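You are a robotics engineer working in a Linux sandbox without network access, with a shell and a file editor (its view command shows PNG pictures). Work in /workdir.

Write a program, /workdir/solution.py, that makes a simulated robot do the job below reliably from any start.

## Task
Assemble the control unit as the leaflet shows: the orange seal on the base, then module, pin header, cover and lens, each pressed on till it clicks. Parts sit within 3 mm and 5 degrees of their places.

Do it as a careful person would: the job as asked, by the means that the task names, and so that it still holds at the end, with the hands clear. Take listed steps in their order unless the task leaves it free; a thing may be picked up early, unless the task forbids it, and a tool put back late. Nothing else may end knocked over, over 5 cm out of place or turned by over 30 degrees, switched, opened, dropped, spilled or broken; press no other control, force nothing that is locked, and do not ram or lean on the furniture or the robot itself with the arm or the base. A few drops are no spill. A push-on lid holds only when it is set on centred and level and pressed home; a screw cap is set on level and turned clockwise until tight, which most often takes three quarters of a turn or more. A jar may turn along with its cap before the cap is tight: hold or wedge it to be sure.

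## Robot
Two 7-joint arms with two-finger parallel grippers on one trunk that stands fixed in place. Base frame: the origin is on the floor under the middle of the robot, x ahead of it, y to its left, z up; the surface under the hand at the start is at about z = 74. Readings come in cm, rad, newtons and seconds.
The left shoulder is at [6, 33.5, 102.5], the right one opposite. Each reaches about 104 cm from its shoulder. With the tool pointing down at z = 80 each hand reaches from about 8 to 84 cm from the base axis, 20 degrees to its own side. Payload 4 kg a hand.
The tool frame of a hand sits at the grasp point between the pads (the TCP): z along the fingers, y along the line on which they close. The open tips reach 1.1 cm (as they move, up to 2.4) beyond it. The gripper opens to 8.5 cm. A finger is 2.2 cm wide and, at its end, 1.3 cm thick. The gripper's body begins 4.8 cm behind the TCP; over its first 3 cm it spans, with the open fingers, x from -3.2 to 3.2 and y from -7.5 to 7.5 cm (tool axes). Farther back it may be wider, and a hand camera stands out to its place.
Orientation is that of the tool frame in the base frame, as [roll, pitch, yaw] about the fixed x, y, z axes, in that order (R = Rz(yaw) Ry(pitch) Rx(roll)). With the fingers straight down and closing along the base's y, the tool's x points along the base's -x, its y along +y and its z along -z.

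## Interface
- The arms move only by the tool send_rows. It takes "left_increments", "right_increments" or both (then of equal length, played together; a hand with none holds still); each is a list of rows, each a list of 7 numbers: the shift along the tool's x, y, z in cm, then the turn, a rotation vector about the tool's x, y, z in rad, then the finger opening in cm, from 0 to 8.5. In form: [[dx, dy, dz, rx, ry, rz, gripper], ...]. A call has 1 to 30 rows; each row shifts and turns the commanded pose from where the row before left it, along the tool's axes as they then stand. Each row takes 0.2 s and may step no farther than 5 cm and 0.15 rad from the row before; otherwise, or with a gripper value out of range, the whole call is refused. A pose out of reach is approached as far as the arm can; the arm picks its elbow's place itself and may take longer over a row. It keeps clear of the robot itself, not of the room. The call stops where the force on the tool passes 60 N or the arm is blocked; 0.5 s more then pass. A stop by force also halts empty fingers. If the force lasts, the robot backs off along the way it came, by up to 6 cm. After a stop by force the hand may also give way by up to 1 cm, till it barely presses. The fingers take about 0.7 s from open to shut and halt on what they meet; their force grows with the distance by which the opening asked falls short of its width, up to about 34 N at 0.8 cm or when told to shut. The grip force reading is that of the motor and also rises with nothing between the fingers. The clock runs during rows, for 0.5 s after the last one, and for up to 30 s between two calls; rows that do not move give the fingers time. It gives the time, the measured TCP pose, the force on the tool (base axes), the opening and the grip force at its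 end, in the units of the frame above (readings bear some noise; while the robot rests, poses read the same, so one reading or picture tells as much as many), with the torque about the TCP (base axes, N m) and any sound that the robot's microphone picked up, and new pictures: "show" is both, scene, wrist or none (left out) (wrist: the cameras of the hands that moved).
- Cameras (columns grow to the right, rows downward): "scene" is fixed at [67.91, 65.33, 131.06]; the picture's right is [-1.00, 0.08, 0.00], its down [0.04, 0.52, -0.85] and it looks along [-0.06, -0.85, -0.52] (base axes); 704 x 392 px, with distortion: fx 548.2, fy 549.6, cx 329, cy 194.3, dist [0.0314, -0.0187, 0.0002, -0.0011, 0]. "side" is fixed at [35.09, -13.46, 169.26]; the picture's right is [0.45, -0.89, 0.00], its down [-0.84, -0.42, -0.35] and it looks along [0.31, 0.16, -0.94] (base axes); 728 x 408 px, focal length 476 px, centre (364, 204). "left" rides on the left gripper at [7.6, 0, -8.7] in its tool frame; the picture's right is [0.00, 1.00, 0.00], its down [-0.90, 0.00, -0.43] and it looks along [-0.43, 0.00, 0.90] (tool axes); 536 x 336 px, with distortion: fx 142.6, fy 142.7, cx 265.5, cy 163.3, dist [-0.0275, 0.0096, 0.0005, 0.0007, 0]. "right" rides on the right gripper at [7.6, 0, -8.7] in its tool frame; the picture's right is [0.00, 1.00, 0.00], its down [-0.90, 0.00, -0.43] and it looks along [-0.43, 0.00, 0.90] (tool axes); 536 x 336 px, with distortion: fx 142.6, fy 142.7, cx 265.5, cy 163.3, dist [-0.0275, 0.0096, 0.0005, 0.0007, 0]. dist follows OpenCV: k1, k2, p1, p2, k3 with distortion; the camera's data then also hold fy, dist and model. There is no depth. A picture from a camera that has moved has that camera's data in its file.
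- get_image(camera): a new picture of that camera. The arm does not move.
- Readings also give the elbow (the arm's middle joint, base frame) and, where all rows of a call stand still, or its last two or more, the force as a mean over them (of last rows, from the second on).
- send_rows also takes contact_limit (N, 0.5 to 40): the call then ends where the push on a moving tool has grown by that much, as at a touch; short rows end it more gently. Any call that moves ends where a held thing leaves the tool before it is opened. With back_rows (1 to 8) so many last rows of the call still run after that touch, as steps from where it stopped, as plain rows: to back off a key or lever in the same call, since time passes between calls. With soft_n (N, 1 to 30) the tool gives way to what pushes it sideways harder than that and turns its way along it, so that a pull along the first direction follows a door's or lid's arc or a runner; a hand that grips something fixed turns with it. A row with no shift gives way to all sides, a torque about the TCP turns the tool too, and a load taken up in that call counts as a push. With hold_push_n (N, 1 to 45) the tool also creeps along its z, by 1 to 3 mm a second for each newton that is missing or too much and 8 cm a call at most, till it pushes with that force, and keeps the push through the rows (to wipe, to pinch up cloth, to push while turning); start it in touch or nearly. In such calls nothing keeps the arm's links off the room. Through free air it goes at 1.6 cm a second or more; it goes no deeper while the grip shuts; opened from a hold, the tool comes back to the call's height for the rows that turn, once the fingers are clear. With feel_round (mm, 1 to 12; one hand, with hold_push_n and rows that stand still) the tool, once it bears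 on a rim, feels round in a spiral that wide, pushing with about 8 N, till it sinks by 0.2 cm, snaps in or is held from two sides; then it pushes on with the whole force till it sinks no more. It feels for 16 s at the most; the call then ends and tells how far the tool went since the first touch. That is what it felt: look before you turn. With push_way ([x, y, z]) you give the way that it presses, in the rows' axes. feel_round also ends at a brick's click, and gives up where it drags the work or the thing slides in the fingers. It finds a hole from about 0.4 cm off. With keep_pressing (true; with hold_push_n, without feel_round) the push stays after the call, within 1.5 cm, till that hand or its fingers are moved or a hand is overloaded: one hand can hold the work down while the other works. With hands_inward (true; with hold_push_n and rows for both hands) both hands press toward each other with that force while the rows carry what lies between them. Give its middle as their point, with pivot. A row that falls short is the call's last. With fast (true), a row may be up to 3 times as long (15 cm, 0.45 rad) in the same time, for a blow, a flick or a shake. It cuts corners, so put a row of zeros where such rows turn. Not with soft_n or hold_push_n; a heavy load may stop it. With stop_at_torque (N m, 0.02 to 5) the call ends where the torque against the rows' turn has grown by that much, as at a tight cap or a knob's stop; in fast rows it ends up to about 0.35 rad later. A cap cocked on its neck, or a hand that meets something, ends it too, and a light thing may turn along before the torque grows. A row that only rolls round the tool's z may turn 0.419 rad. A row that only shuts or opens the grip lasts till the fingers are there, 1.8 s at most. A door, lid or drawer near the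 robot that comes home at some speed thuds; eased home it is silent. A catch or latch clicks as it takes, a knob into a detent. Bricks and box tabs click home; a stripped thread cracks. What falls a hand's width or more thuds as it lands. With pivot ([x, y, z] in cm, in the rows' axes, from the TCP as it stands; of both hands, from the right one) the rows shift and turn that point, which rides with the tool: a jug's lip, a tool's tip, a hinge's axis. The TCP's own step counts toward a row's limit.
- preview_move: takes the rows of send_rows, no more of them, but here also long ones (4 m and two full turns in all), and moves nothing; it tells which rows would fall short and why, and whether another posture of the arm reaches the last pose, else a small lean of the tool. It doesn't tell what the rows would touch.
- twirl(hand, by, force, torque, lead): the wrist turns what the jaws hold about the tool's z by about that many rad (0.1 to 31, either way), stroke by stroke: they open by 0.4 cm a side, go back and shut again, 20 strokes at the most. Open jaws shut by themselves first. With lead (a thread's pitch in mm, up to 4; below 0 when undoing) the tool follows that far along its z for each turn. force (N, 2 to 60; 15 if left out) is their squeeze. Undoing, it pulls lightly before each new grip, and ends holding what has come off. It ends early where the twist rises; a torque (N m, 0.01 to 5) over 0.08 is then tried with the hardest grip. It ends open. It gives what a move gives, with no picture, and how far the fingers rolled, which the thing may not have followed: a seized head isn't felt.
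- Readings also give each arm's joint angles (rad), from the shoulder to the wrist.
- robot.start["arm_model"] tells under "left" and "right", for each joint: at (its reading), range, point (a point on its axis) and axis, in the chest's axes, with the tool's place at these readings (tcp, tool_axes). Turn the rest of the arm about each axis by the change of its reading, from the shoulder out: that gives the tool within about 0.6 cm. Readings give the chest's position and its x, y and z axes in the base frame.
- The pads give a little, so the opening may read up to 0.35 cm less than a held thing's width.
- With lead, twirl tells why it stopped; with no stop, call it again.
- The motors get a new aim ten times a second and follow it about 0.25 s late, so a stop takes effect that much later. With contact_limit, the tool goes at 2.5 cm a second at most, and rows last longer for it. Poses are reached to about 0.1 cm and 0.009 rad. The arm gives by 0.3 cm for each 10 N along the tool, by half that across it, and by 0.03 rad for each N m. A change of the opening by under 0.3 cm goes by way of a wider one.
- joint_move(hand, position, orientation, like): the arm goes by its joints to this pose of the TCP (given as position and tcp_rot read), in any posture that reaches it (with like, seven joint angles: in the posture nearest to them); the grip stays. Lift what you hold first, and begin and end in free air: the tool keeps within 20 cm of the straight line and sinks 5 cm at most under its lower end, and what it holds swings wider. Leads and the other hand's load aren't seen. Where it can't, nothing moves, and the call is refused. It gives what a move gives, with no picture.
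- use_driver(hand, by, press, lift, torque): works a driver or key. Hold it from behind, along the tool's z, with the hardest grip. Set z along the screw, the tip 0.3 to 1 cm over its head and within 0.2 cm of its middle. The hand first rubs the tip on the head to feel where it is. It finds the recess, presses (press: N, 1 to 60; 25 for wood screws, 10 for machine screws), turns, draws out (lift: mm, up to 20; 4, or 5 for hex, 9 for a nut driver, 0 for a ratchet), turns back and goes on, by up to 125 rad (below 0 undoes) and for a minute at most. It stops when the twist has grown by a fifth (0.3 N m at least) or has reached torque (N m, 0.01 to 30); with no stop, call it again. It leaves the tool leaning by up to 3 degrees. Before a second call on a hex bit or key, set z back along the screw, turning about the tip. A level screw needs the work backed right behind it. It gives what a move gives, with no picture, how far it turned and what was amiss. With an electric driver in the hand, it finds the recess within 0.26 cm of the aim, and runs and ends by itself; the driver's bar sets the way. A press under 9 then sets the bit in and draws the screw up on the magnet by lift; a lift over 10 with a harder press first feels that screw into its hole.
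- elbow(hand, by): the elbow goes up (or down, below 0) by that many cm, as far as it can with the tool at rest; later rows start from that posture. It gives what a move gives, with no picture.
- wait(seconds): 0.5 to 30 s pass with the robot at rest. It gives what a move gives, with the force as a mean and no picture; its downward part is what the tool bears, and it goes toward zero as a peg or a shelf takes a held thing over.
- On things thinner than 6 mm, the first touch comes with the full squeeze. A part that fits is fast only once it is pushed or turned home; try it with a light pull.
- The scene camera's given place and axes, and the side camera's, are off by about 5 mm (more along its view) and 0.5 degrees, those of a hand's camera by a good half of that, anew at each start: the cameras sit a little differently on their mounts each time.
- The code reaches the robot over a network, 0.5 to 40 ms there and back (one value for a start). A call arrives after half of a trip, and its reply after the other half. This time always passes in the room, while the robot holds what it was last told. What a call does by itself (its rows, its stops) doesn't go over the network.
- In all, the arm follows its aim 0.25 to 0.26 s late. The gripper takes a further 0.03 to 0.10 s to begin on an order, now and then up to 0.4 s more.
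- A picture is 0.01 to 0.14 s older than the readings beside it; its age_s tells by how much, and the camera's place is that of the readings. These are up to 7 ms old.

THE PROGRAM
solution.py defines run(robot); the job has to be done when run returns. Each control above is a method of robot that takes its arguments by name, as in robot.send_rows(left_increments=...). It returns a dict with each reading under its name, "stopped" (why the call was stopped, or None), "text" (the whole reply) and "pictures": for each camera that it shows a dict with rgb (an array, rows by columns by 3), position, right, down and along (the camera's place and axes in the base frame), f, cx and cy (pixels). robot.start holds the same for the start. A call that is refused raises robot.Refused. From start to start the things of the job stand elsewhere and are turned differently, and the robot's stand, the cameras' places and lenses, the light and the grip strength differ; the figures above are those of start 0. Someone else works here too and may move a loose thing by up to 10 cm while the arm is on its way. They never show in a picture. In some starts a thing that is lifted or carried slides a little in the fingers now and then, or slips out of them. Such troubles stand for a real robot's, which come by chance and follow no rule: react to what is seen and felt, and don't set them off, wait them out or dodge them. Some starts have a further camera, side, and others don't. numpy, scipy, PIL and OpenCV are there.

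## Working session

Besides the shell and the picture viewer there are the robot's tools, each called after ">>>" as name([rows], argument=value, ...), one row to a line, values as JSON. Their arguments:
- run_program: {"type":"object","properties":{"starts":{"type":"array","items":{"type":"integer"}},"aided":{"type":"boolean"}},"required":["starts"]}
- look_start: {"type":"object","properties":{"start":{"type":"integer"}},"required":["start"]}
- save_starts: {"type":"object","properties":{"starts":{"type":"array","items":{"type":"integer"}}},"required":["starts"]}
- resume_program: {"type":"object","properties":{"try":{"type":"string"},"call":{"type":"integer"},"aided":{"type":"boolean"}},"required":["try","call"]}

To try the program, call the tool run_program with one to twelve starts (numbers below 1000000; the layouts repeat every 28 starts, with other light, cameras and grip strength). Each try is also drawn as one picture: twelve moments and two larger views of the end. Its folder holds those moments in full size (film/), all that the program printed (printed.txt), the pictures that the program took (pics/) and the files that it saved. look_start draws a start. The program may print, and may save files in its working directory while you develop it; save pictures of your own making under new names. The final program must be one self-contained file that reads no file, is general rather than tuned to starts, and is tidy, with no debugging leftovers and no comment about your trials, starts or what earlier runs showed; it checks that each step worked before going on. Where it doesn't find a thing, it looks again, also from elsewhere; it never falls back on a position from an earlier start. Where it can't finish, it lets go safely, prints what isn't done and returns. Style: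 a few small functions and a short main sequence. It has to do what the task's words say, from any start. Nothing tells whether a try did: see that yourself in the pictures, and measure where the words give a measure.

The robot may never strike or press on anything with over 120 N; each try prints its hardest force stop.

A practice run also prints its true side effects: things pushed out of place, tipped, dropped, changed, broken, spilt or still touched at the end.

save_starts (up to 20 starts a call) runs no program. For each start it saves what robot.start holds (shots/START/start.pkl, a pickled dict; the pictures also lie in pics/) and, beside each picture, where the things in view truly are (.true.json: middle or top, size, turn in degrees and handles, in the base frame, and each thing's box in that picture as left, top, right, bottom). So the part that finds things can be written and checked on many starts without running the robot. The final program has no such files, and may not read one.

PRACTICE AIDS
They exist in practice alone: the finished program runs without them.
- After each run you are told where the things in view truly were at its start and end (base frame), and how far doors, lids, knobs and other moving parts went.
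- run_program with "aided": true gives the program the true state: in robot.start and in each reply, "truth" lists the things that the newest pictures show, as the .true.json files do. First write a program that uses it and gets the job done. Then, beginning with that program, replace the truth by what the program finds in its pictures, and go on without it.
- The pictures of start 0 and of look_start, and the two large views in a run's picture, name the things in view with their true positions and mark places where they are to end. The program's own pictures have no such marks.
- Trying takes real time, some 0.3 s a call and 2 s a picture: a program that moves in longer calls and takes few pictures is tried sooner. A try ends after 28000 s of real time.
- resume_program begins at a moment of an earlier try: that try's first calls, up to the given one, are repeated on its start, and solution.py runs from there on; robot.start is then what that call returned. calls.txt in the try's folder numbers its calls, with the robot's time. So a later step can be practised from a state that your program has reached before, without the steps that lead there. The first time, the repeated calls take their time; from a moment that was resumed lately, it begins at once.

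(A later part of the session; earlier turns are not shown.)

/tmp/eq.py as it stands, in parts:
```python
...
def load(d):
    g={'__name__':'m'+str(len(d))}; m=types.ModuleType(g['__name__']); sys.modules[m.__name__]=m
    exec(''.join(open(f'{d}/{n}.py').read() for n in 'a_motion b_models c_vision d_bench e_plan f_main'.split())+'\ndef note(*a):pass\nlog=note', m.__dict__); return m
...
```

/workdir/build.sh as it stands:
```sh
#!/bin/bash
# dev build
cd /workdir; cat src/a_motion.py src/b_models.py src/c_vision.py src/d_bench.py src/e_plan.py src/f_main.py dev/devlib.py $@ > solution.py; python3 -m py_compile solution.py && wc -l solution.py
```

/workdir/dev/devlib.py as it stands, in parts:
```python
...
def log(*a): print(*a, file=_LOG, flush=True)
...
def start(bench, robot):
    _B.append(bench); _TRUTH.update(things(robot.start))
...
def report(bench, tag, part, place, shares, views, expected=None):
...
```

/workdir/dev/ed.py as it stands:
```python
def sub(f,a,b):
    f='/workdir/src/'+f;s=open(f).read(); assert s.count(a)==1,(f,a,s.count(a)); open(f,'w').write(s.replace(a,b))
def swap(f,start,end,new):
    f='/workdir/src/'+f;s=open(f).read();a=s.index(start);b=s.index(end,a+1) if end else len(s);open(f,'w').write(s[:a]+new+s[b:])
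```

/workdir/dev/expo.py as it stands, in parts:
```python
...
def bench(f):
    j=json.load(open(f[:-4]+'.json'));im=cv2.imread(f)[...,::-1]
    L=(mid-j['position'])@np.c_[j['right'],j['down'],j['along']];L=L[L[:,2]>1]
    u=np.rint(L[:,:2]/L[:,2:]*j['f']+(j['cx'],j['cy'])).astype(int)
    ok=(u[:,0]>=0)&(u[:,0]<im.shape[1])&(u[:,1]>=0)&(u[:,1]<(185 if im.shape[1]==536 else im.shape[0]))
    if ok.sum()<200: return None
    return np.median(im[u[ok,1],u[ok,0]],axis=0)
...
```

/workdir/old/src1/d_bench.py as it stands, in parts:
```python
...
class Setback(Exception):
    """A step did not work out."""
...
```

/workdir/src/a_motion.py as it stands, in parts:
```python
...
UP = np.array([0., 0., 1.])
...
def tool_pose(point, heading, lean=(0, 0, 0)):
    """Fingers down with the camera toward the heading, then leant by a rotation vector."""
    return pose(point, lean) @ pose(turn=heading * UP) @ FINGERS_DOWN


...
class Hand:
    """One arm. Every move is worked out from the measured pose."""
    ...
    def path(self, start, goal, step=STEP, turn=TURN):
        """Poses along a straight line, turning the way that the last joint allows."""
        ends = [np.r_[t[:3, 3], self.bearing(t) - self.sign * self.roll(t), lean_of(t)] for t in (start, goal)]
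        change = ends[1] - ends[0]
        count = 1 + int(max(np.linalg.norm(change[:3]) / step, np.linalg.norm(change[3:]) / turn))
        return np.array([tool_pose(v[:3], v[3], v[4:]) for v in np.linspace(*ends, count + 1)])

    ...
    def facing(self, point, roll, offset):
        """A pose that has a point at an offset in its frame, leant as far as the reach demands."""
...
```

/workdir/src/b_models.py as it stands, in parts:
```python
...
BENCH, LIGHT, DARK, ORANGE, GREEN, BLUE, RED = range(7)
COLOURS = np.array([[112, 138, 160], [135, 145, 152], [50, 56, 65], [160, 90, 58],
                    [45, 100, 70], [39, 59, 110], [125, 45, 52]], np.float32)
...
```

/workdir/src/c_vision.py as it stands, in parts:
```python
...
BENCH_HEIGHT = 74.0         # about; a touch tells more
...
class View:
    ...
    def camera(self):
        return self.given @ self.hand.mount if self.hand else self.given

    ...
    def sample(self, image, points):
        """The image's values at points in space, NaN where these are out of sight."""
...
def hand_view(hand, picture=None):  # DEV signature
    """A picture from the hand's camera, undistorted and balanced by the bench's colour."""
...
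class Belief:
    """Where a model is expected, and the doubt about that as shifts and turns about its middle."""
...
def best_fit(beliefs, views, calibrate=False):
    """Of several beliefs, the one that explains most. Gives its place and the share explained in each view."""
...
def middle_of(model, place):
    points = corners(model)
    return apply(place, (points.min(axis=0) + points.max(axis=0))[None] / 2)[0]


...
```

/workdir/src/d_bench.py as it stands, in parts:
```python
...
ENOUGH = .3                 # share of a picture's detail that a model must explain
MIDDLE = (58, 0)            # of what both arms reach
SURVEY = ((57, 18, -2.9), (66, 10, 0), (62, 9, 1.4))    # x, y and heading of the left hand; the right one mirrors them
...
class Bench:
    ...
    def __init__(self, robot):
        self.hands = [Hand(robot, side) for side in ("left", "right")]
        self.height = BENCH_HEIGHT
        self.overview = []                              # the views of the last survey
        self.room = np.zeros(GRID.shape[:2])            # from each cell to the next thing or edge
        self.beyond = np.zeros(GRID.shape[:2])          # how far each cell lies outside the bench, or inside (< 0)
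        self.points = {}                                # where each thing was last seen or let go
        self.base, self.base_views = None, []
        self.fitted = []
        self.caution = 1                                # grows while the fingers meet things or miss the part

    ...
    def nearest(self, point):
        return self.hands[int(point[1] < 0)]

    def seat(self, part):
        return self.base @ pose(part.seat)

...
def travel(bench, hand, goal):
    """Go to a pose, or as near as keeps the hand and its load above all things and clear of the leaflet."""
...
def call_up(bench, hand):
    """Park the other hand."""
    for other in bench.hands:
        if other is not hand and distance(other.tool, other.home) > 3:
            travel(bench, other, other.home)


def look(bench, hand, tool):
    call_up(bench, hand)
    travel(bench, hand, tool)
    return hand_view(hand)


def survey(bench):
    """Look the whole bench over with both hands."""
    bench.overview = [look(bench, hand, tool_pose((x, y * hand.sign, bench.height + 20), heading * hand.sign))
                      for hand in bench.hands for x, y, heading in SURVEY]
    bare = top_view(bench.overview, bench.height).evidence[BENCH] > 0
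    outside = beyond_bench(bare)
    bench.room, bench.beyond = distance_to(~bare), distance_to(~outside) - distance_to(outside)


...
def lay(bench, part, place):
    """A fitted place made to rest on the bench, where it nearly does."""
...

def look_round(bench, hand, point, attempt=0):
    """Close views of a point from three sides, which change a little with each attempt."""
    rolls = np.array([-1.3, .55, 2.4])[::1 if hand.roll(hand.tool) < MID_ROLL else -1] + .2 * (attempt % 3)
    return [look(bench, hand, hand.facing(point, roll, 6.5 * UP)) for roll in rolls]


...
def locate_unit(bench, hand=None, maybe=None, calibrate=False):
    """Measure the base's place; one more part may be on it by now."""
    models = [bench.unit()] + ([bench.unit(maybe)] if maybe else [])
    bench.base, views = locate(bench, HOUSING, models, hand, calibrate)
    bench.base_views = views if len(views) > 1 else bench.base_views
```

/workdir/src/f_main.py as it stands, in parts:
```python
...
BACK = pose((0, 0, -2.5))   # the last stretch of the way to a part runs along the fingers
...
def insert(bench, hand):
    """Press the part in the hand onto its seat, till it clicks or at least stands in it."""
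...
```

```bash
cd /workdir; mkdir -p old/w8; cp src/*.py old/w8/; cat dev/ed.py; sed -n 1,40p src/f_main.py; sed -n 66,95p src/f_main.py; sed -n 185,245p src/f_main.py; grep -n "nearest\|bench.hands" src/*.py
```

```text
def sub(f,a,b):
    f='/workdir/src/'+f;s=open(f).read(); assert s.count(a)==1,(f,a,s.count(a)); open(f,'w').write(s.replace(a,b))
def swap(f,start,end,new):
    f='/workdir/src/'+f;s=open(f).read();a=s.index(start);b=s.index(end,a+1) if end else len(s);open(f,'w').write(s[:a]+new+s[b:])


# ---------------------------------------------------------------- assembling

BACK = pose((0, 0, -2.5))   # the last stretch of the way to a part runs along the fingers
FIRM = 9                    # newtons that press a part home
SQUEEZE = .55               # how much less than a part's width the fingers are asked for
ATTEMPTS = 32               # for all parts together
STUCK = 9                   # the caution from which a part is shoved elsewhere rather than tried again


def reach_down(hand, grasp, opening):
    """Bring the open fingers round a part; if they meet something, draw them back and give False."""
    hand.set_grip(opening)
    for goal, step in ((grasp @ BACK, .6), (grasp @ pose((0, 0, -.6)), .3), (grasp, .15)):
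        if not hand.move(goal, step=step, contact_limit=TOUCH) and distance(hand.tool, goal) > .2:
            hand.move(hand.tool @ BACK, step=.6)
            return False
        hand.settle(goal)
    return True


def take(bench, plan, views):
    """Look at a part once more from just above it, and close the fingers on it."""
    hand, part = plan.hand, plan.part
    if views[0].hand is not hand:
        views = look_round(bench, hand, middle_of(part.model, plan.place))
    views = [*views, look(bench, hand, plan.place @ plan.pick @ BACK)]
    place, shares = best_fit([Belief(part.model, plan.place, (.2, .2, .2, .03, .03, .05))], views)
    report(bench, 'hover', part, place, shares, views)  # DEV
    if shares[-1] < ENOUGH / 2:
        raise Setback(f"the {part.name} is no longer where it was")
    grasp = lay(bench, part, place) @ plan.pick
    if not any(reach_down(hand, grasp, plan.grip.width + play) for play in (PLAY, PLAY / 2)):
        bench.caution += 2
        raise Setback(f"something is in the way to the {part.name}")
    hand.set_grip(plan.grip.width - SQUEEZE)
    log('  took %.2f' % hand.opening, between(grasp, hand.tool)[0], hand.force, hand.reply[hand.side + '_gripper_force'])  # DEV
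    if abs(hand.opening - plan.grip.width) > .3:
        bench.caution += 1
    hand.move(*[pose(offset) @ goal for offset in offsets], contact_limit=2 * FIRM)


def insert(bench, hand):
    """Press the part in the hand onto its seat, till it clicks or at least stands in it."""
    plan, clicks = hand.task, hand.clicks
    part, hover = plan.part, plan.part.entry + .8
    for near in (.25, .45, .7):
        locate_unit(bench, hand)
        plan.goal = min(part.alike(bench.seat(part)), key=lambda seat: np.linalg.norm(between(seat, plan.goal)[1]))
        goal = plan.goal @ plan.hold
        travel(bench, hand, goal)
        hand.move(raised(goal, hover), step=.6, contact_limit=TOUCH)
        hand.settle(raised(goal, hover))
        peek(bench, hand)  # DEV
        if not part.clicks:
            circle_down(hand, goal)
        left = push(hand, goal, FIRM if part.clicks else TOUCH)
        if hand.clicks > clicks or hand.clicks == clicks and abs(left) < near:
            return
        hand.move(raised(hand.tool, hover), step=.5)
        if hand.clicks < clicks:
            raise Setback("a part has come loose")
    raise Setback(f"the {part.name} does not go home")


def set_down(bench, hand):
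    """Stand the part in the hand on the bench."""
    goal = hand.task.goal @ hand.task.hold
    travel(bench, hand, goal)


def bring(bench, part, tried):
    """Take a part and press it onto the unit, or set it down where it can be taken better."""
    place, views = locate(bench, part, [part.model])
    plan = bench.caution < STUCK and choose(bench, part, place, views, [plan for plan in tried if plan.part is part])
    if not plan:
        shove(bench, part, place, views)
        raise Setback(f"the {part.name} could not be taken as it lay")
    tried.append(plan)
    take(bench, plan, views)
    (insert if plan.direct else set_down)(bench, plan.hand)
    let_go(bench, plan.hand)


def assemble(bench):
    """Fit the parts in their order, going back to one that has come loose."""
    tried = []
    for _ in range(ATTEMPTS):
        part = PARTS[len(bench.fitted)]
        try:
            bring(bench, part, tried)
        except Setback as setback:
            print(f"Trying again: {setback}.")
            log('SETBACK', setback)  # DEV
            for hand in bench.hands:
                put_away(bench, hand)
        while not clicked(bench, bench.fitted):
            part = bench.fitted.pop()
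        with suppress(Setback, Lost):
            if is_home(bench, part):
                bench.fitted.append(part)
        if len(bench.fitted) == len(PARTS):
            return


def run(robot):
    bench = Bench(robot)
    start(bench, robot)  # DEV
    try:
        for hand in bench.hands:
            travel(bench, hand, hand.home)
        survey(bench)
        feel_height(bench)
        for hand in bench.hands:
            locate_unit(bench, hand, calibrate=True)
        assemble(bench)
    except (Setback, Lost, robot.Refused) as trouble:
        print(f"Stopping: {trouble}.")
    for hand in bench.hands:
        put_away(bench, hand)
        with suppress(Setback):
            travel(bench, hand, hand.home)
    missing = [part.name for part in PARTS[len(bench.fitted):]]
    print(f"Not fitted: {', '.join(missing)}." if missing else "The control unit is assembled.")
src/d_bench.py:32:    def nearest(self, point):
src/d_bench.py:76:    for other in bench.hands:
src/d_bench.py:90:                      for hand in bench.hands for x, y, heading in SURVEY]
src/d_bench.py:97:    """Points on the bench with that much room round them, nearest to the middle first."""
src/d_bench.py:109:        hand = bench.nearest(point)
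src/d_bench.py:209:        viewer = hand or bench.nearest(point)
src/e_plan.py:106:    for hand, grip in itertools.product(bench.hands, [grip for grip in part.grips if grip.floors or not direct]):
src/f_main.py:128:    hand, bench.caution = bench.nearest(place[:3, 3]), 1
src/f_main.py:157:    hand = bench.nearest(top)
src/f_main.py:210:            for hand in bench.hands:
src/f_main.py:225:        for hand in bench.hands:
src/f_main.py:229:        for hand in bench.hands:
src/f_main.py:234:    for hand in bench.hands:
```

```bash
cd /workdir; cat > dev/lr.py <<'E'
# difference between the two hands' measurements of the same base, and one-hand accuracy
import glob,pickle,numpy as np
np.set_printoptions(precision=3,suppress=True)
D=[]
for f in sorted(glob.glob('runs/0[23]*/rec.pkl')):
    P,R=pickle.load(open(f,'rb'))
    R=[r for r in R if r['part']=='base' and np.median(r['shares'])>.4][:2]
    if len(R)==2 and P[R[0]['last']]['side']!=P[R[1]['last']]['side'] and R[1]['n']==3:
        d=R[0]['place'][:3,3]-R[1]['place'][:3,3]
        if np.abs(d).max()<1: D.append(d)
D=np.array(D);print(len(D),D.mean(0),D.std(0),np.abs(D).max(0))
E
python3 dev/lr.py
```

```text
98 [-0.021  0.    -0.   ] [0.068 0.062 0.   ] [0.126 0.119 0.   ]
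```

```bash
cd /workdir; python3 - <<'E'
import sys;sys.path.insert(0,'dev')
from ed import *
sub('d_bench.py','''MIDDLE = (58, 0) ''','''WASHED_OUT = 235            # the bench's brightness in a picture from which light things merge with it
MIDDLE = (58, 0) ''')
sub('d_bench.py','''        self.height = BENCH_HEIGHT
''','''        self.viewers = self.hands                       # those whose cameras can be used
        self.height = BENCH_HEIGHT
''')
sub('d_bench.py','''    def seat(self, part):
''','''    def viewer(self, point):
        return self.nearest(point) if self.nearest(point) in self.viewers else self.viewers[0]

    def seat(self, part):
''')
sub('d_bench.py','''def survey(bench):
    """Look the whole bench over with both hands."""
    bench.overview = [look(bench, hand, tool_pose((x, y * hand.sign, bench.height + 20), heading * hand.sign))
                      for hand in bench.hands for x, y, heading in SURVEY]
''','''def try_cameras(bench):
    """Leave out a camera whose pictures are washed out; the other hand then looks for both."""
    levels = {hand: np.max(COLOURS[BENCH] / hand_view(hand).hand.balance) for hand in bench.hands}
    bench.viewers = [hand for hand, level in levels.items() if level <= max(WASHED_OUT, min(levels.values()))]
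    log('levels', list(levels.values()), [hand.side for hand in bench.viewers])  # DEV


def survey(bench):
    """Look the whole bench over; a hand that does so alone leans over to the far side as well."""
    bench.overview = [look(bench, hand, tool_pose((x, y * hand.sign, bench.height + 20), heading * hand.sign))
                      for hand in bench.viewers for x, y, heading in SURVEY]
    if len(bench.viewers) == 1:
        hand = bench.viewers[0]
        bench.overview += look_round(bench, hand, np.array([62, -20 * hand.sign, bench.height]), back=15)
''')
sub('d_bench.py',"        hand = bench.nearest(point)\n","        hand = bench.viewer(point)\n")
sub('d_bench.py',"viewer = hand or bench.nearest(point)","viewer = hand or bench.viewer(point)")
sub('d_bench.py',"def look_round(bench, hand, point, attempt=0):","def look_round(bench, hand, point, attempt=0, back=6.5):")
sub('d_bench.py',"hand.facing(point, roll, 6.5 * UP)","hand.facing(point, roll, back * UP)")
swap('f_main.py','def take(bench, plan, views):','    if not any(reach_down','''def look_again(bench, plan, views):
    """The place of a part, once the hand that is to take it has seen it from just above."""
    hand, part = plan.hand, plan.part
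    if views[0].hand is not hand:
        views = look_round(bench, hand, middle_of(part.model, plan.place))
    views = [*views, look(bench, hand, plan.place @ plan.pick @ BACK)]
    place, shares = best_fit([Belief(part.model, plan.place, (.2, .2, .2, .03, .03, .05))], views)
    report(bench, 'hover', part, place, shares, views)  # DEV
    if shares[-1] < ENOUGH / 2:
        raise Setback(f"the {part.name} is no longer where it was")
    return lay(bench, part, place)


def take(bench, plan, views):
    """Close the fingers on a part. For a hand that cannot look, the base is measured beforehand."""
    hand, part = plan.hand, plan.part
    if hand in bench.viewers:
        grasp = look_again(bench, plan, views) @ plan.pick
    else:
        grasp = plan.place @ plan.pick
        locate_unit(bench)
        call_up(bench, hand)
        travel(bench, hand, grasp @ BACK)
''')
sub('f_main.py','''        locate_unit(bench, hand)
        plan.goal''','''        if hand in bench.viewers:
            locate_unit(bench, hand)
        plan.goal''')
sub('f_main.py','''    try:
        for hand in bench.hands:
            travel(bench, hand, hand.home)
        survey''','''    try:
        try_cameras(bench)
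        for hand in bench.hands:
            travel(bench, hand, hand.home)
        survey''')
sub('f_main.py','''        for hand in bench.hands:
            locate_unit(bench, hand, calibrate=True)''','''        for hand in bench.viewers:
            locate_unit(bench, hand, calibrate=True)''')
E
cat > dev/lev.py <<'E'
import sys;sys.path.insert(0,'/workdir/dev')
from vis import *
import glob,pickle
L=[]
for f in sorted(glob.glob('/workdir/shots/*/start.pkl')):
    s=pickle.load(open(f,'rb'));rb=type('R',(),{})();rb.start=s
    for side in('left','right'):
        h=Hand(rb,side);v=hand_view(h,s['pictures'][side])
        n=np.isfinite(v.sample(v.rgb,np.mgrid[52:78:1., -40:40:1., 74:75].reshape(3, -1).T)[:,0])
        share=np.nanmean(v.sample(v.classes==BENCH,np.mgrid[52:78:1., -40:40:1., 74:75].reshape(3, -1).T))
        L.append((n.sum(),np.max(COLOURS[BENCH]/h.balance),share))
L=np.array(L);print(len(L),np.percentile(L,[0,1,50,99,100],axis=0))
E
python3 dev/lev.py
cat > dev/x_wash.py <<'E'

# ---- dev only: wash out one camera
_run = run
def run(robot):
    k = int(round(robot.start['left_position'][0] * 100)) % 2
    side = ('left', 'right')[k]
    class R:
        def __getattr__(s, n): return getattr(robot, n)
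        def get_image(s, camera):
            r = robot.get_image(camera=camera)
            if camera == side:
                r['pictures'][side]['rgb'] = np.uint8(np.clip(r['pictures'][side]['rgb'] * 2.3, 0, 255))
            return r
    _run(R())
E
./build.sh
```

```text
304 [[ 558.    112.      0.78]
 [ 989.42  121.06    0.79]
 [1375.5   161.      0.86]
 [1625.43  208.97    0.92]
 [1809.    226.      0.95]]
1386 solution.py
```

>>> run_program(starts=[3003,1011], aided=true)

```text
start 3003: the program ran to its end; ended at 673 s after 480 calls; force stops 0; side effects: none; picture: runs/042_start3003/film.png
truly, at the start (base frame, cm): housing base middle [54.6, 8.3, 74.7], turned -11.0 degrees; frame seal middle [69.1, 2.8, 74.2], turned -127.0 degrees; driver module middle [49.3, 18.9, 74.8], turned -135.0 degrees; pin header middle [61.4, -6.9, 75.8], turned 123.0 degrees; housing cover middle [51.4, -18.8, 75.5], turned 37.0 degrees; signal lens middle [59.6, -1.1, 74.8], turned 87.0 degrees; seal rest middle [56.5, 18.0, 74.5], turned -90.0 degrees; header stand middle [68.5, 19.0, 74.6], turned -90.0 degrees; lens stand middle [69.5, -19.0, 74.6], turned -90.0 degrees
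truly, at the end (base frame, cm): housing base middle [48.9, 8.9, 74.7], turned -12.0 degrees; frame seal middle [48.9, 8.9, 74.7], turned -12.0 degrees; driver module middle [47.7, 9.1, 76.0], turned -12.0 degrees; pin header middle [51.5, 8.3, 76.8], turned 168.0 degrees; housing cover middle [48.9, 8.9, 76.4], turned -12.0 degrees; signal lens middle [47.4, 9.2, 78.2], turned 59.0 degrees; seal rest middle [56.5, 18.0, 74.5], turned -90.0 degrees
Trying again: the seal has slipped out of the fingers.
Trying again: the seal has slipped out of the fingers.
Trying again: the seal has slipped out of the fingers.
Trying again: the seal has slipped out of the fingers.
Trying again: the cover has slipped out of the fingers.
The control unit is assembled.

start 1011: the program ran to its end; ended at 828 s after 537 calls; force stops 0; side effects: none; picture: runs/042_start1011/film.png
truly, at the start (base frame, cm): housing base middle [45.8, -23.9, 74.7], turned 1.0 degrees; frame seal middle [49.8, 25.7, 74.2], turned 60.0 degrees; driver module middle [49.0, 2.2, 74.8], turned -27.0 degrees; pin header middle [50.4, -4.5, 75.8], turned -6.0 degrees; housing cover middle [57.8, -11.4, 75.5], turned 158.0 degrees; signal lens middle [69.7, -25.7, 74.8], turned 97.0 degrees; lens stand middle [64.5, -24.0, 74.6], turned -90.0 degrees
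truly, at the end (base frame, cm): housing base middle [46.0, -23.0, 74.7], turned -1.0 degrees; frame seal middle [46.0, -23.1, 74.7], turned -1.0 degrees; driver module middle [44.8, -23.0, 76.0], turned -1.0 degrees; pin header middle [48.7, -23.1, 76.8], turned 179.0 degrees; housing cover middle [46.0, -23.0, 76.4], turned -1.0 degrees; signal lens middle [44.5, -23.0, 78.2], turned 95.0 degrees; lens stand middle [64.5, -24.0, 74.6], turned -90.0 degrees
Trying again: the seal has slipped out of the fingers.
Trying again: the module has slipped out of the fingers.
Trying again: the cover has slipped out of the fingers.
Trying again: the cover has slipped out of the fingers.
The control unit is assembled.
```

```bash
cd /workdir; cut -c1-190 runs/042_start3003/log.txt | grep -v "touch$" | head -120
```

```text
levels [np.float32(185.0), np.float32(254.99998)] ['left']
felt left [52.5  -0.75 74.  ] 73.979 [-0.6  0.7  1.1] [-0.32  0.15  0.  ]
locate  base   l #11 at [54.63  8.22 74.73] yaw -11 tilt 0.0 share [0.74 0.74 0.87] | err [ 0.03 -0.08  0.02] yaw -0 true tilt 0
    moved housing base [54.6, 8.3, 74.7] -> [48.9, 8.9, 74.7] -11.0 0
locate  seal   l #14 at [69.19  2.73 74.21] yaw 53 tilt 0.2 share [0.93 0.94 0.92] | err [ 0.09 -0.07  0.01] yaw -0 true tilt 0
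PLAN seal cost 0.28 left width 5.8 hold [0.   0.   1.99] lean 0/0 roll -1.4/-0.3 direct True  [53s real]
hover   seal   l #15 at [69.19  2.73 74.21] yaw 53 tilt 0.1 share [0.94 0.94 0.92 0.94] | err [ 0.09 -0.07  0.01] yaw -0 true tilt 0
  took 5.79 [ 0.07 -0.02 -0.02] [-0.1  0.3  0.6] 21.4
    > left 102s [69.19  2.79 77.06] stopped in row 4 (left hand): the held thing left the tool
SETBACK the seal has slipped out of the fingers
locate  base   l #18 at [51.56  8.16 74.73] yaw 168 tilt 0.0 share [0. 0. 0.] | err [ 2.66 -0.74  0.02] yaw 179 true tilt 0
locate  base   l #21 at [48.94  8.84 74.73] yaw -12 tilt 0.1 share [0.61 0.64 0.7 ] | err [ 0.04 -0.06  0.02] yaw -1 true tilt 0
sits    seal   l #21 at [48.92  8.83 74.85] yaw -12 tilt 4.0 share [0. 0. 0.] | err [-20.08   6.03   0.65] yaw -65 true tilt 0 | vs expected [-0.02  0.    0.21] [4.  0.2 0. ]
locate  seal   l #24 at [69.05  2.79 74.19] yaw 53 tilt 0.1 share [0.94 0.94 0.92] | err [ 0.05 -0.01 -0.01] yaw -0 true tilt 0
PLAN seal cost 0.39 left width 5.8 hold [0.   0.   1.99] lean 0/0 roll 1.8/-0.3 direct True  [110s real]
hover   seal   l #25 at [69.05  2.79 74.17] yaw 53 tilt 0.2 share [0.94 0.93 0.92 0.93] | err [ 0.05 -0.01 -0.03] yaw -0 true tilt 0
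  took 5.79 [-0.02  0.01  0.01] [0.4 0.4 0.2] 22.2
locate  base   l #26 at [48.93  8.84 74.73] yaw -12 tilt 0.0 share [0.75] | err [ 0.03 -0.06  0.02] yaw -1 true tilt 0
    > left 177s [50.62 12.38 83.07] stopped in row 10 (left hand): the held thing left the tool
SETBACK the seal has slipped out of the fingers
    moved frame seal [51.9, 15.2, 82.0] -> [49.9, 12.5, 75.7] -78.0 0
locate  base   l #29 at [48.93  8.84 74.73] yaw -12 tilt 0.1 share [0.4  0.35 0.34] | err [ 0.03 -0.06  0.02] yaw -1 true tilt 0
sits    seal   l #29 at [49.07  8.85 74.78] yaw -12 tilt 2.8 share [0. 0. 0.] | err [-0.83 -3.65 -0.92] yaw 66 true tilt 0 | vs expected [0.14 0.03 0.14] [-2.  -2.  -0.3]
locate  seal   l #32 at [49.96 12.46 75.68] yaw 102 tilt 0.7 share [0.69 0.69 0.74] | err [ 0.06 -0.04 -0.02] yaw -0 true tilt 0
PLAN seal cost 0.55 left width 5.8 hold [0.   0.   1.99] lean 0/0 roll 0.9/-0.3 direct True  [152s real]
hover   seal   l #33 at [49.96 12.45 75.71] yaw 101 tilt 0.4 share [0.71 0.69 0.74 0.78] | err [ 0.06 -0.05  0.01] yaw -1 true tilt 0
  took 5.75 [0.02 0.03 0.  ] [ 0.2  0.  -0.2] 22.6
locate  base   l #34 at [48.93  8.86 74.73] yaw -12 tilt 0.0 share [0.77] | err [ 0.03 -0.04  0.02] yaw -1 true tilt 0
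    > left 242s [49.46  9.92 82.44] stopped in row 16 (left hand): the held thing left the tool
SETBACK the seal has slipped out of the fingers
    moved frame seal [52.0, 15.2, 82.0] -> [49.1, 9.5, 75.7] -36.0 0
locate  base   l #37 at [48.93  8.85 74.73] yaw -12 tilt 0.0 share [0.32 0.31 0.31] | err [ 0.03 -0.05  0.02] yaw -1 true tilt 0
sits    seal   l #37 at [48.88  8.82 74.86] yaw -14 tilt 7.0 share [0. 0. 0.] | err [-0.22 -0.68 -0.84] yaw 22 true tilt 0 | vs expected [-0.02 -0.03  0.22] [ 3.5 -6.1 -2. ]
locate  seal   l #40 at [49.18  9.51 75.68] yaw 143 tilt 0.2 share [0.74 0.67 0.77] | err [ 0.08  0.01 -0.02] yaw -1 true tilt 0
PLAN seal cost 0.68 left width 5.8 hold [0.67 0.   1.88] lean 12/12 roll 0.1/-0.3 direct True  [197s real]
hover   seal   l #41 at [49.16  9.5  75.67] yaw 143 tilt 0.2 share [0.74 0.66 0.77 0.75] | err [ 0.06  0.   -0.03] yaw -1 true tilt 0
  took 5.79 [ 0.09  0.24 -0.19] [-1.8 -1.9  4.6] 21.9
locate  base   l #42 at [48.97  8.91 74.73] yaw -12 tilt 0.0 share [0.67] | err [ 0.07 -0.09  0.02] yaw -1 true tilt 0
    > left 303s [48.47  9.09 79.74] stopped in row 6 (left hand): the held thing left the tool
SETBACK the seal has slipped out of the fingers
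    moved frame seal [51.6, 14.3, 82.1] -> [48.9, 9.0, 74.7] -11.0 0
locate  base   l #45 at [48.99  8.92 74.72] yaw -12 tilt 0.1 share [0.62 0.66 0.7 ] | err [ 0.09 -0.08  0.01] yaw -1 true tilt 0
sits    seal   l #45 at [49.    8.92 74.71] yaw -12 tilt 0.9 share [0.61 0.62 0.68] | err [ 0.1  -0.08  0.01] yaw -1 true tilt 0 | vs expected [ 0.01 -0.    0.07] [-0.6 -0.7 -0.1]
locate  module l #48 at [49.34 18.84 74.81] yaw -136 tilt 6.3 share [0.82 0.59 0.8 ] | err [ 0.04 -0.06  0.  ] yaw -1 true tilt 8
PLAN module cost 0.00 left width 3.2 hold [0.   0.   2.89] lean 8/0 roll 2.1/-0.3 direct True  [244s real]
hover   module l #49 at [49.35 18.83 74.82] yaw -135 tilt 7.1 share [0.83 0.61 0.79 0.8 ] | err [ 0.05 -0.07  0.01] yaw -0 true tilt 8
  took 3.21 [-0.   -0.01 -0.04] [0.7 1.7 2.9] 22.0
locate  base   l #50 at [48.98  8.94 74.73] yaw -12 tilt 0.0 share [0.79] | err [ 0.08 -0.06  0.02] yaw -1 true tilt 0
  truly off [ 0.07 -0.01] slid 0.44 tilt 0 yaw -1
  pushed [-0.02  0.02 -0.43] 0.8 1 stopped in row 5 (left hand): the force on the tool changed by as much as was asked; the commanded pose now lies on the row's line, as far along as the too
    moved driver module [47.8, 9.2, 76.8] -> [47.8, 9.2, 76.0] -12.0 0
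locate  header l #54 at [61.42 -6.97 75.78] yaw 123 tilt 0.4 share [0.87 0.89 0.92] | err [ 0.02 -0.07 -0.03] yaw -0 true tilt 0
PLAN header cost 0.00 left width 1.4 hold [0.   0.   4.37] lean 0/0 roll 1.9/1.3 direct True  [287s real]
hover   header l #55 at [61.41 -6.97 75.79] yaw 123 tilt 0.5 share [0.87 0.89 0.92 0.93] | err [ 0.01 -0.07 -0.02] yaw -0 true tilt 0
  took 1.39 [-0.04 -0.02  0.03] [-0.4  0.1 -0.8] 24.3
locate  base   l #56 at [49.02  8.91 74.73] yaw -12 tilt 0.1 share [0.78] | err [0.02 0.01 0.02] yaw -1 true tilt 0
  truly off [0.05 0.02] slid -0.09 tilt 1 yaw -1
    > left 440s [51.6   8.4  79.36] heard: snap
  pushed [0.01 0.07 0.04] 4.3 2 None
    moved pin header [51.7, 8.4, 78.2] -> [51.6, 8.4, 76.8] 168.0 0
locate  cover  l #60 at [ 51.44 -18.88  75.42] yaw 36 tilt 0.6 share [0.82 0.85 0.86] | err [ 0.04 -0.08 -0.07] yaw -1 true tilt 0
PLAN cover cost 0.19 left width 5.5 hold [0.  0.  2.6] lean 0/0 roll -1.5/-0.3 direct True  [333s real]
hover   cover  l #61 at [ 51.44 -18.88  75.43] yaw 36 tilt 0.5 share [0.82 0.85 0.86 0.86] | err [ 0.04 -0.08 -0.06] yaw -1 true tilt 0
  took 5.52 [-0.   -0.03  0.01] [-0.5  0.6  0. ] 22.1
    > left 484s [51.86 -1.6  83.18] stopped in row 15 (left hand): the held thing left the tool
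SETBACK the cover has slipped out of the fingers
    moved housing cover [51.4, -18.8, 75.5] -> [51.6, -8.0, 75.5] -15.0 0
locate  base   l #64 at [49.02  8.88 74.73] yaw -12 tilt 0.1 share [0.66 0.62 0.69] | err [ 0.02 -0.02  0.02] yaw -0 true tilt 0
sits    cover  l #64 at [48.81  8.9  75.78] yaw -11 tilt 5.7 share [0. 0. 0.] | err [-2.78 16.9   0.29] yaw 4 true tilt 0 | vs expected [-0.34  0.02 -0.54] [1.6 5.4 0.7]
locate  cover  l #67 at [50.88 -6.48 75.72] yaw 75 tilt 162.0 share [0.22 0.22 0.03] | err [-0.72  1.52  0.22] yaw 90 true tilt 0
locate  cover  l #70 at [51.67 -8.02 75.44] yaw -15 tilt 0.3 share [0.85 0.88 0.87] | err [ 0.07 -0.02 -0.06] yaw -0 true tilt 0
PLAN cover cost 0.19 left width 5.5 hold [0.  0.  2.6] lean 0/0 roll -0.5/-0.3 direct True  [405s real]
hover   cover  l #71 at [51.66 -8.02 75.44] yaw -15 tilt 0.3 share [0.86 0.88 0.87 0.85] | err [ 0.06 -0.02 -0.05] yaw -0 true tilt 0
  took 5.52 [ 0.03 -0.01 -0.04] [-0.3  0.  -0.8] 22.4
locate  base   l #72 at [49.02  8.88 74.73] yaw -12 tilt 0.1 share [0.69] | err [ 0.02 -0.02  0.02] yaw -0 true tilt 0
  truly off [0. 0.] slid -0.08 tilt 0 yaw 0
  pushed [ 0.01 -0.   -0.05] 1.9 3 stopped in row 5 (left hand): the force on the tool changed by as much as was asked; the commanded pose now lies on the row's line, as far along as the too
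    moved housing cover [49.0, 8.9, 81.0] -> [49.0, 8.9, 76.4] -12.0 0
locate  lens   l #76 at [59.69 -1.12 74.75] yaw 17 tilt 0.0 share [0.95 0.96 0.94] | err [ 0.09 -0.02 -0.  ] yaw -10 true tilt 0
PLAN lens cost 0.11 left width 1.3 hold [0.   0.   3.09] lean 0/0 roll -0.9/-0.3 direct True  [459s real]
hover   lens   l #77 at [59.69 -1.11 74.75] yaw 17 tilt 0.2 share [0.95 0.96 0.94 0.95] | err [ 0.09 -0.01 -0.  ] yaw -10 true tilt 0
  took 1.27 [ 0.02  0.02 -0.01] [-0.7  0.9 -0.4] 21.0
locate  base   l #78 at [48.97  8.87 74.73] yaw -12 tilt 0.0 share [0.72] | err [-0.03 -0.03  0.02] yaw -0 true tilt 0
  truly off [-0.12  0.06] slid -0.15 tilt 0 yaw 11
    > left 662s [47.5   9.17 80.38] heard: snap
  pushed [ 0.01  0.02 -0.03] 4.8 4 None
END real 498s cpu 57s sim 673s pictures 80
```

```bash
cd /workdir; grep "levels\|PLAN\|truly\|SETBACK\|pushed\|took" runs/042_start1011/log.txt | cut -c1-130
python3 - <<'E'
import sys;sys.path.insert(0,'dev')
from ed import *
sub('f_main.py','''        locate_unit(bench)
        call_up''','''        with suppress(Lost):
            locate_unit(bench)
        call_up''')
swap('d_bench.py','def try_cameras','def survey','''def exposure(hand):
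    """How bright the bench is in a picture from the hand's camera."""
    hand_view(hand)
    return np.max(COLOURS[BENCH] / hand.balance)


def try_cameras(bench):
    """Leave out a camera whose pictures are washed out; the other hand then looks for both."""
    levels = [exposure(hand) for hand in bench.hands]
    bench.viewers = [hand for hand, level in zip(bench.hands, levels) if level <= max(WASHED_OUT, min(levels))]
    log('levels', levels, [hand.side for hand in bench.viewers])  # DEV


''')
E
./build.sh dev/x_wash.py
```

```text
levels [np.float32(182.0), np.float32(247.0)] ['left']
PLAN seal cost 0.16 left width 5.8 hold [0.   0.   1.99] lean 0/0 roll -1.2/-1.0 direct True  [67s real]
  took 5.74 [-0.   -0.01  0.03] [-0.1 -0.8 -0.1] 12.9
SETBACK the seal has slipped out of the fingers
PLAN seal cost 0.08 left width 5.8 hold [0.2 0.  1.8] lean 6/6 roll 2.4/2.1 direct True  [121s real]
  took 5.75 [-0.09 -0.08 -0.13] [ 0.2 -2.3  2. ] 15.9
  truly off [0.1 0.1] slid -0.08 tilt 0 yaw 0
  pushed [-0.04  0.01 -0.11] 2.7 0 None
PLAN module cost 0.00 left width 4.6 hold [0.  0.  2.7] lean 6/0 roll 1.4/0.6 direct True  [183s real]
  took 4.61 [-0.01  0.    0.  ] [-0.2  0.2  0. ] 15.1
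SETBACK the module has slipped out of the fingers
PLAN module cost 0.17 left width 3.2 hold [0.   0.   2.89] lean 8/0 roll -0.2/-1.0 direct True  [244s real]
  took 3.23 [ 0.02 -0.04 -0.07] [-1.4 -0.6 -1. ] 15.9
  truly off [0.09 0.2 ] slid 0.22 tilt 0 yaw -1
  pushed [-0.03 -0.04 -0.21] 4.9 1 None
PLAN header cost 0.00 right width 2.8 hold [0.   0.   3.37] lean 0/0 roll 2.5/-0.2 direct True  [292s real]
  took 2.79 [ 0.    0.01 -0.02] [-0.2  0.3 -0.3] 15.6
  truly off [-0.    0.05] slid -0.07 tilt 0 yaw 0
  pushed [-0.03  0.04  0.04] 5.0 1 None
PLAN cover cost 0.19 right width 5.5 hold [0.  0.  2.6] lean 0/0 roll 2.4/-0.3 direct True  [369s real]
  took 5.48 [-0.07  0.01 -0.08] [0.3 0.2 2.1] 15.7
SETBACK the cover has slipped out of the fingers
PLAN cover cost 0.32 left width 5.5 hold [0.  0.  2.6] lean 0/0 roll -0.1/2.2 direct True  [434s real]
  took 5.49 [-0.02  0.02 -0.06] [ 0.2  0.1 -0.1] 16.1
SETBACK the cover has slipped out of the fingers
PLAN cover cost 0.52 right width 5.5 hold [0.  0.  2.6] lean 0/0 roll 2.0/-0.3 direct True  [485s real]
  took 5.53 [ 0.04  0.01 -0.05] [ 1.8 -0.4  2.7] 15.8
  truly off [0.  0.1] slid -0.04 tilt 1 yaw 0
  pushed [ 0.02  0.02 -0.08] 6.2 2 None
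PLAN lens cost 0.11 right width 1.3 hold [-0.35  0.    3.05] lean 6/6 roll -0.1/-0.3 direct True  [571s real]
  took 1.33 [ 0.03 -0.01 -0.02] [ 0.3 -0.2 -0.5] 15.5
  truly off [0.03 0.2 ] slid 0.14 tilt 3 yaw 5
  pushed [-0.04 -0.04 -0.33] 0.1 3 None
1407 solution.py
```

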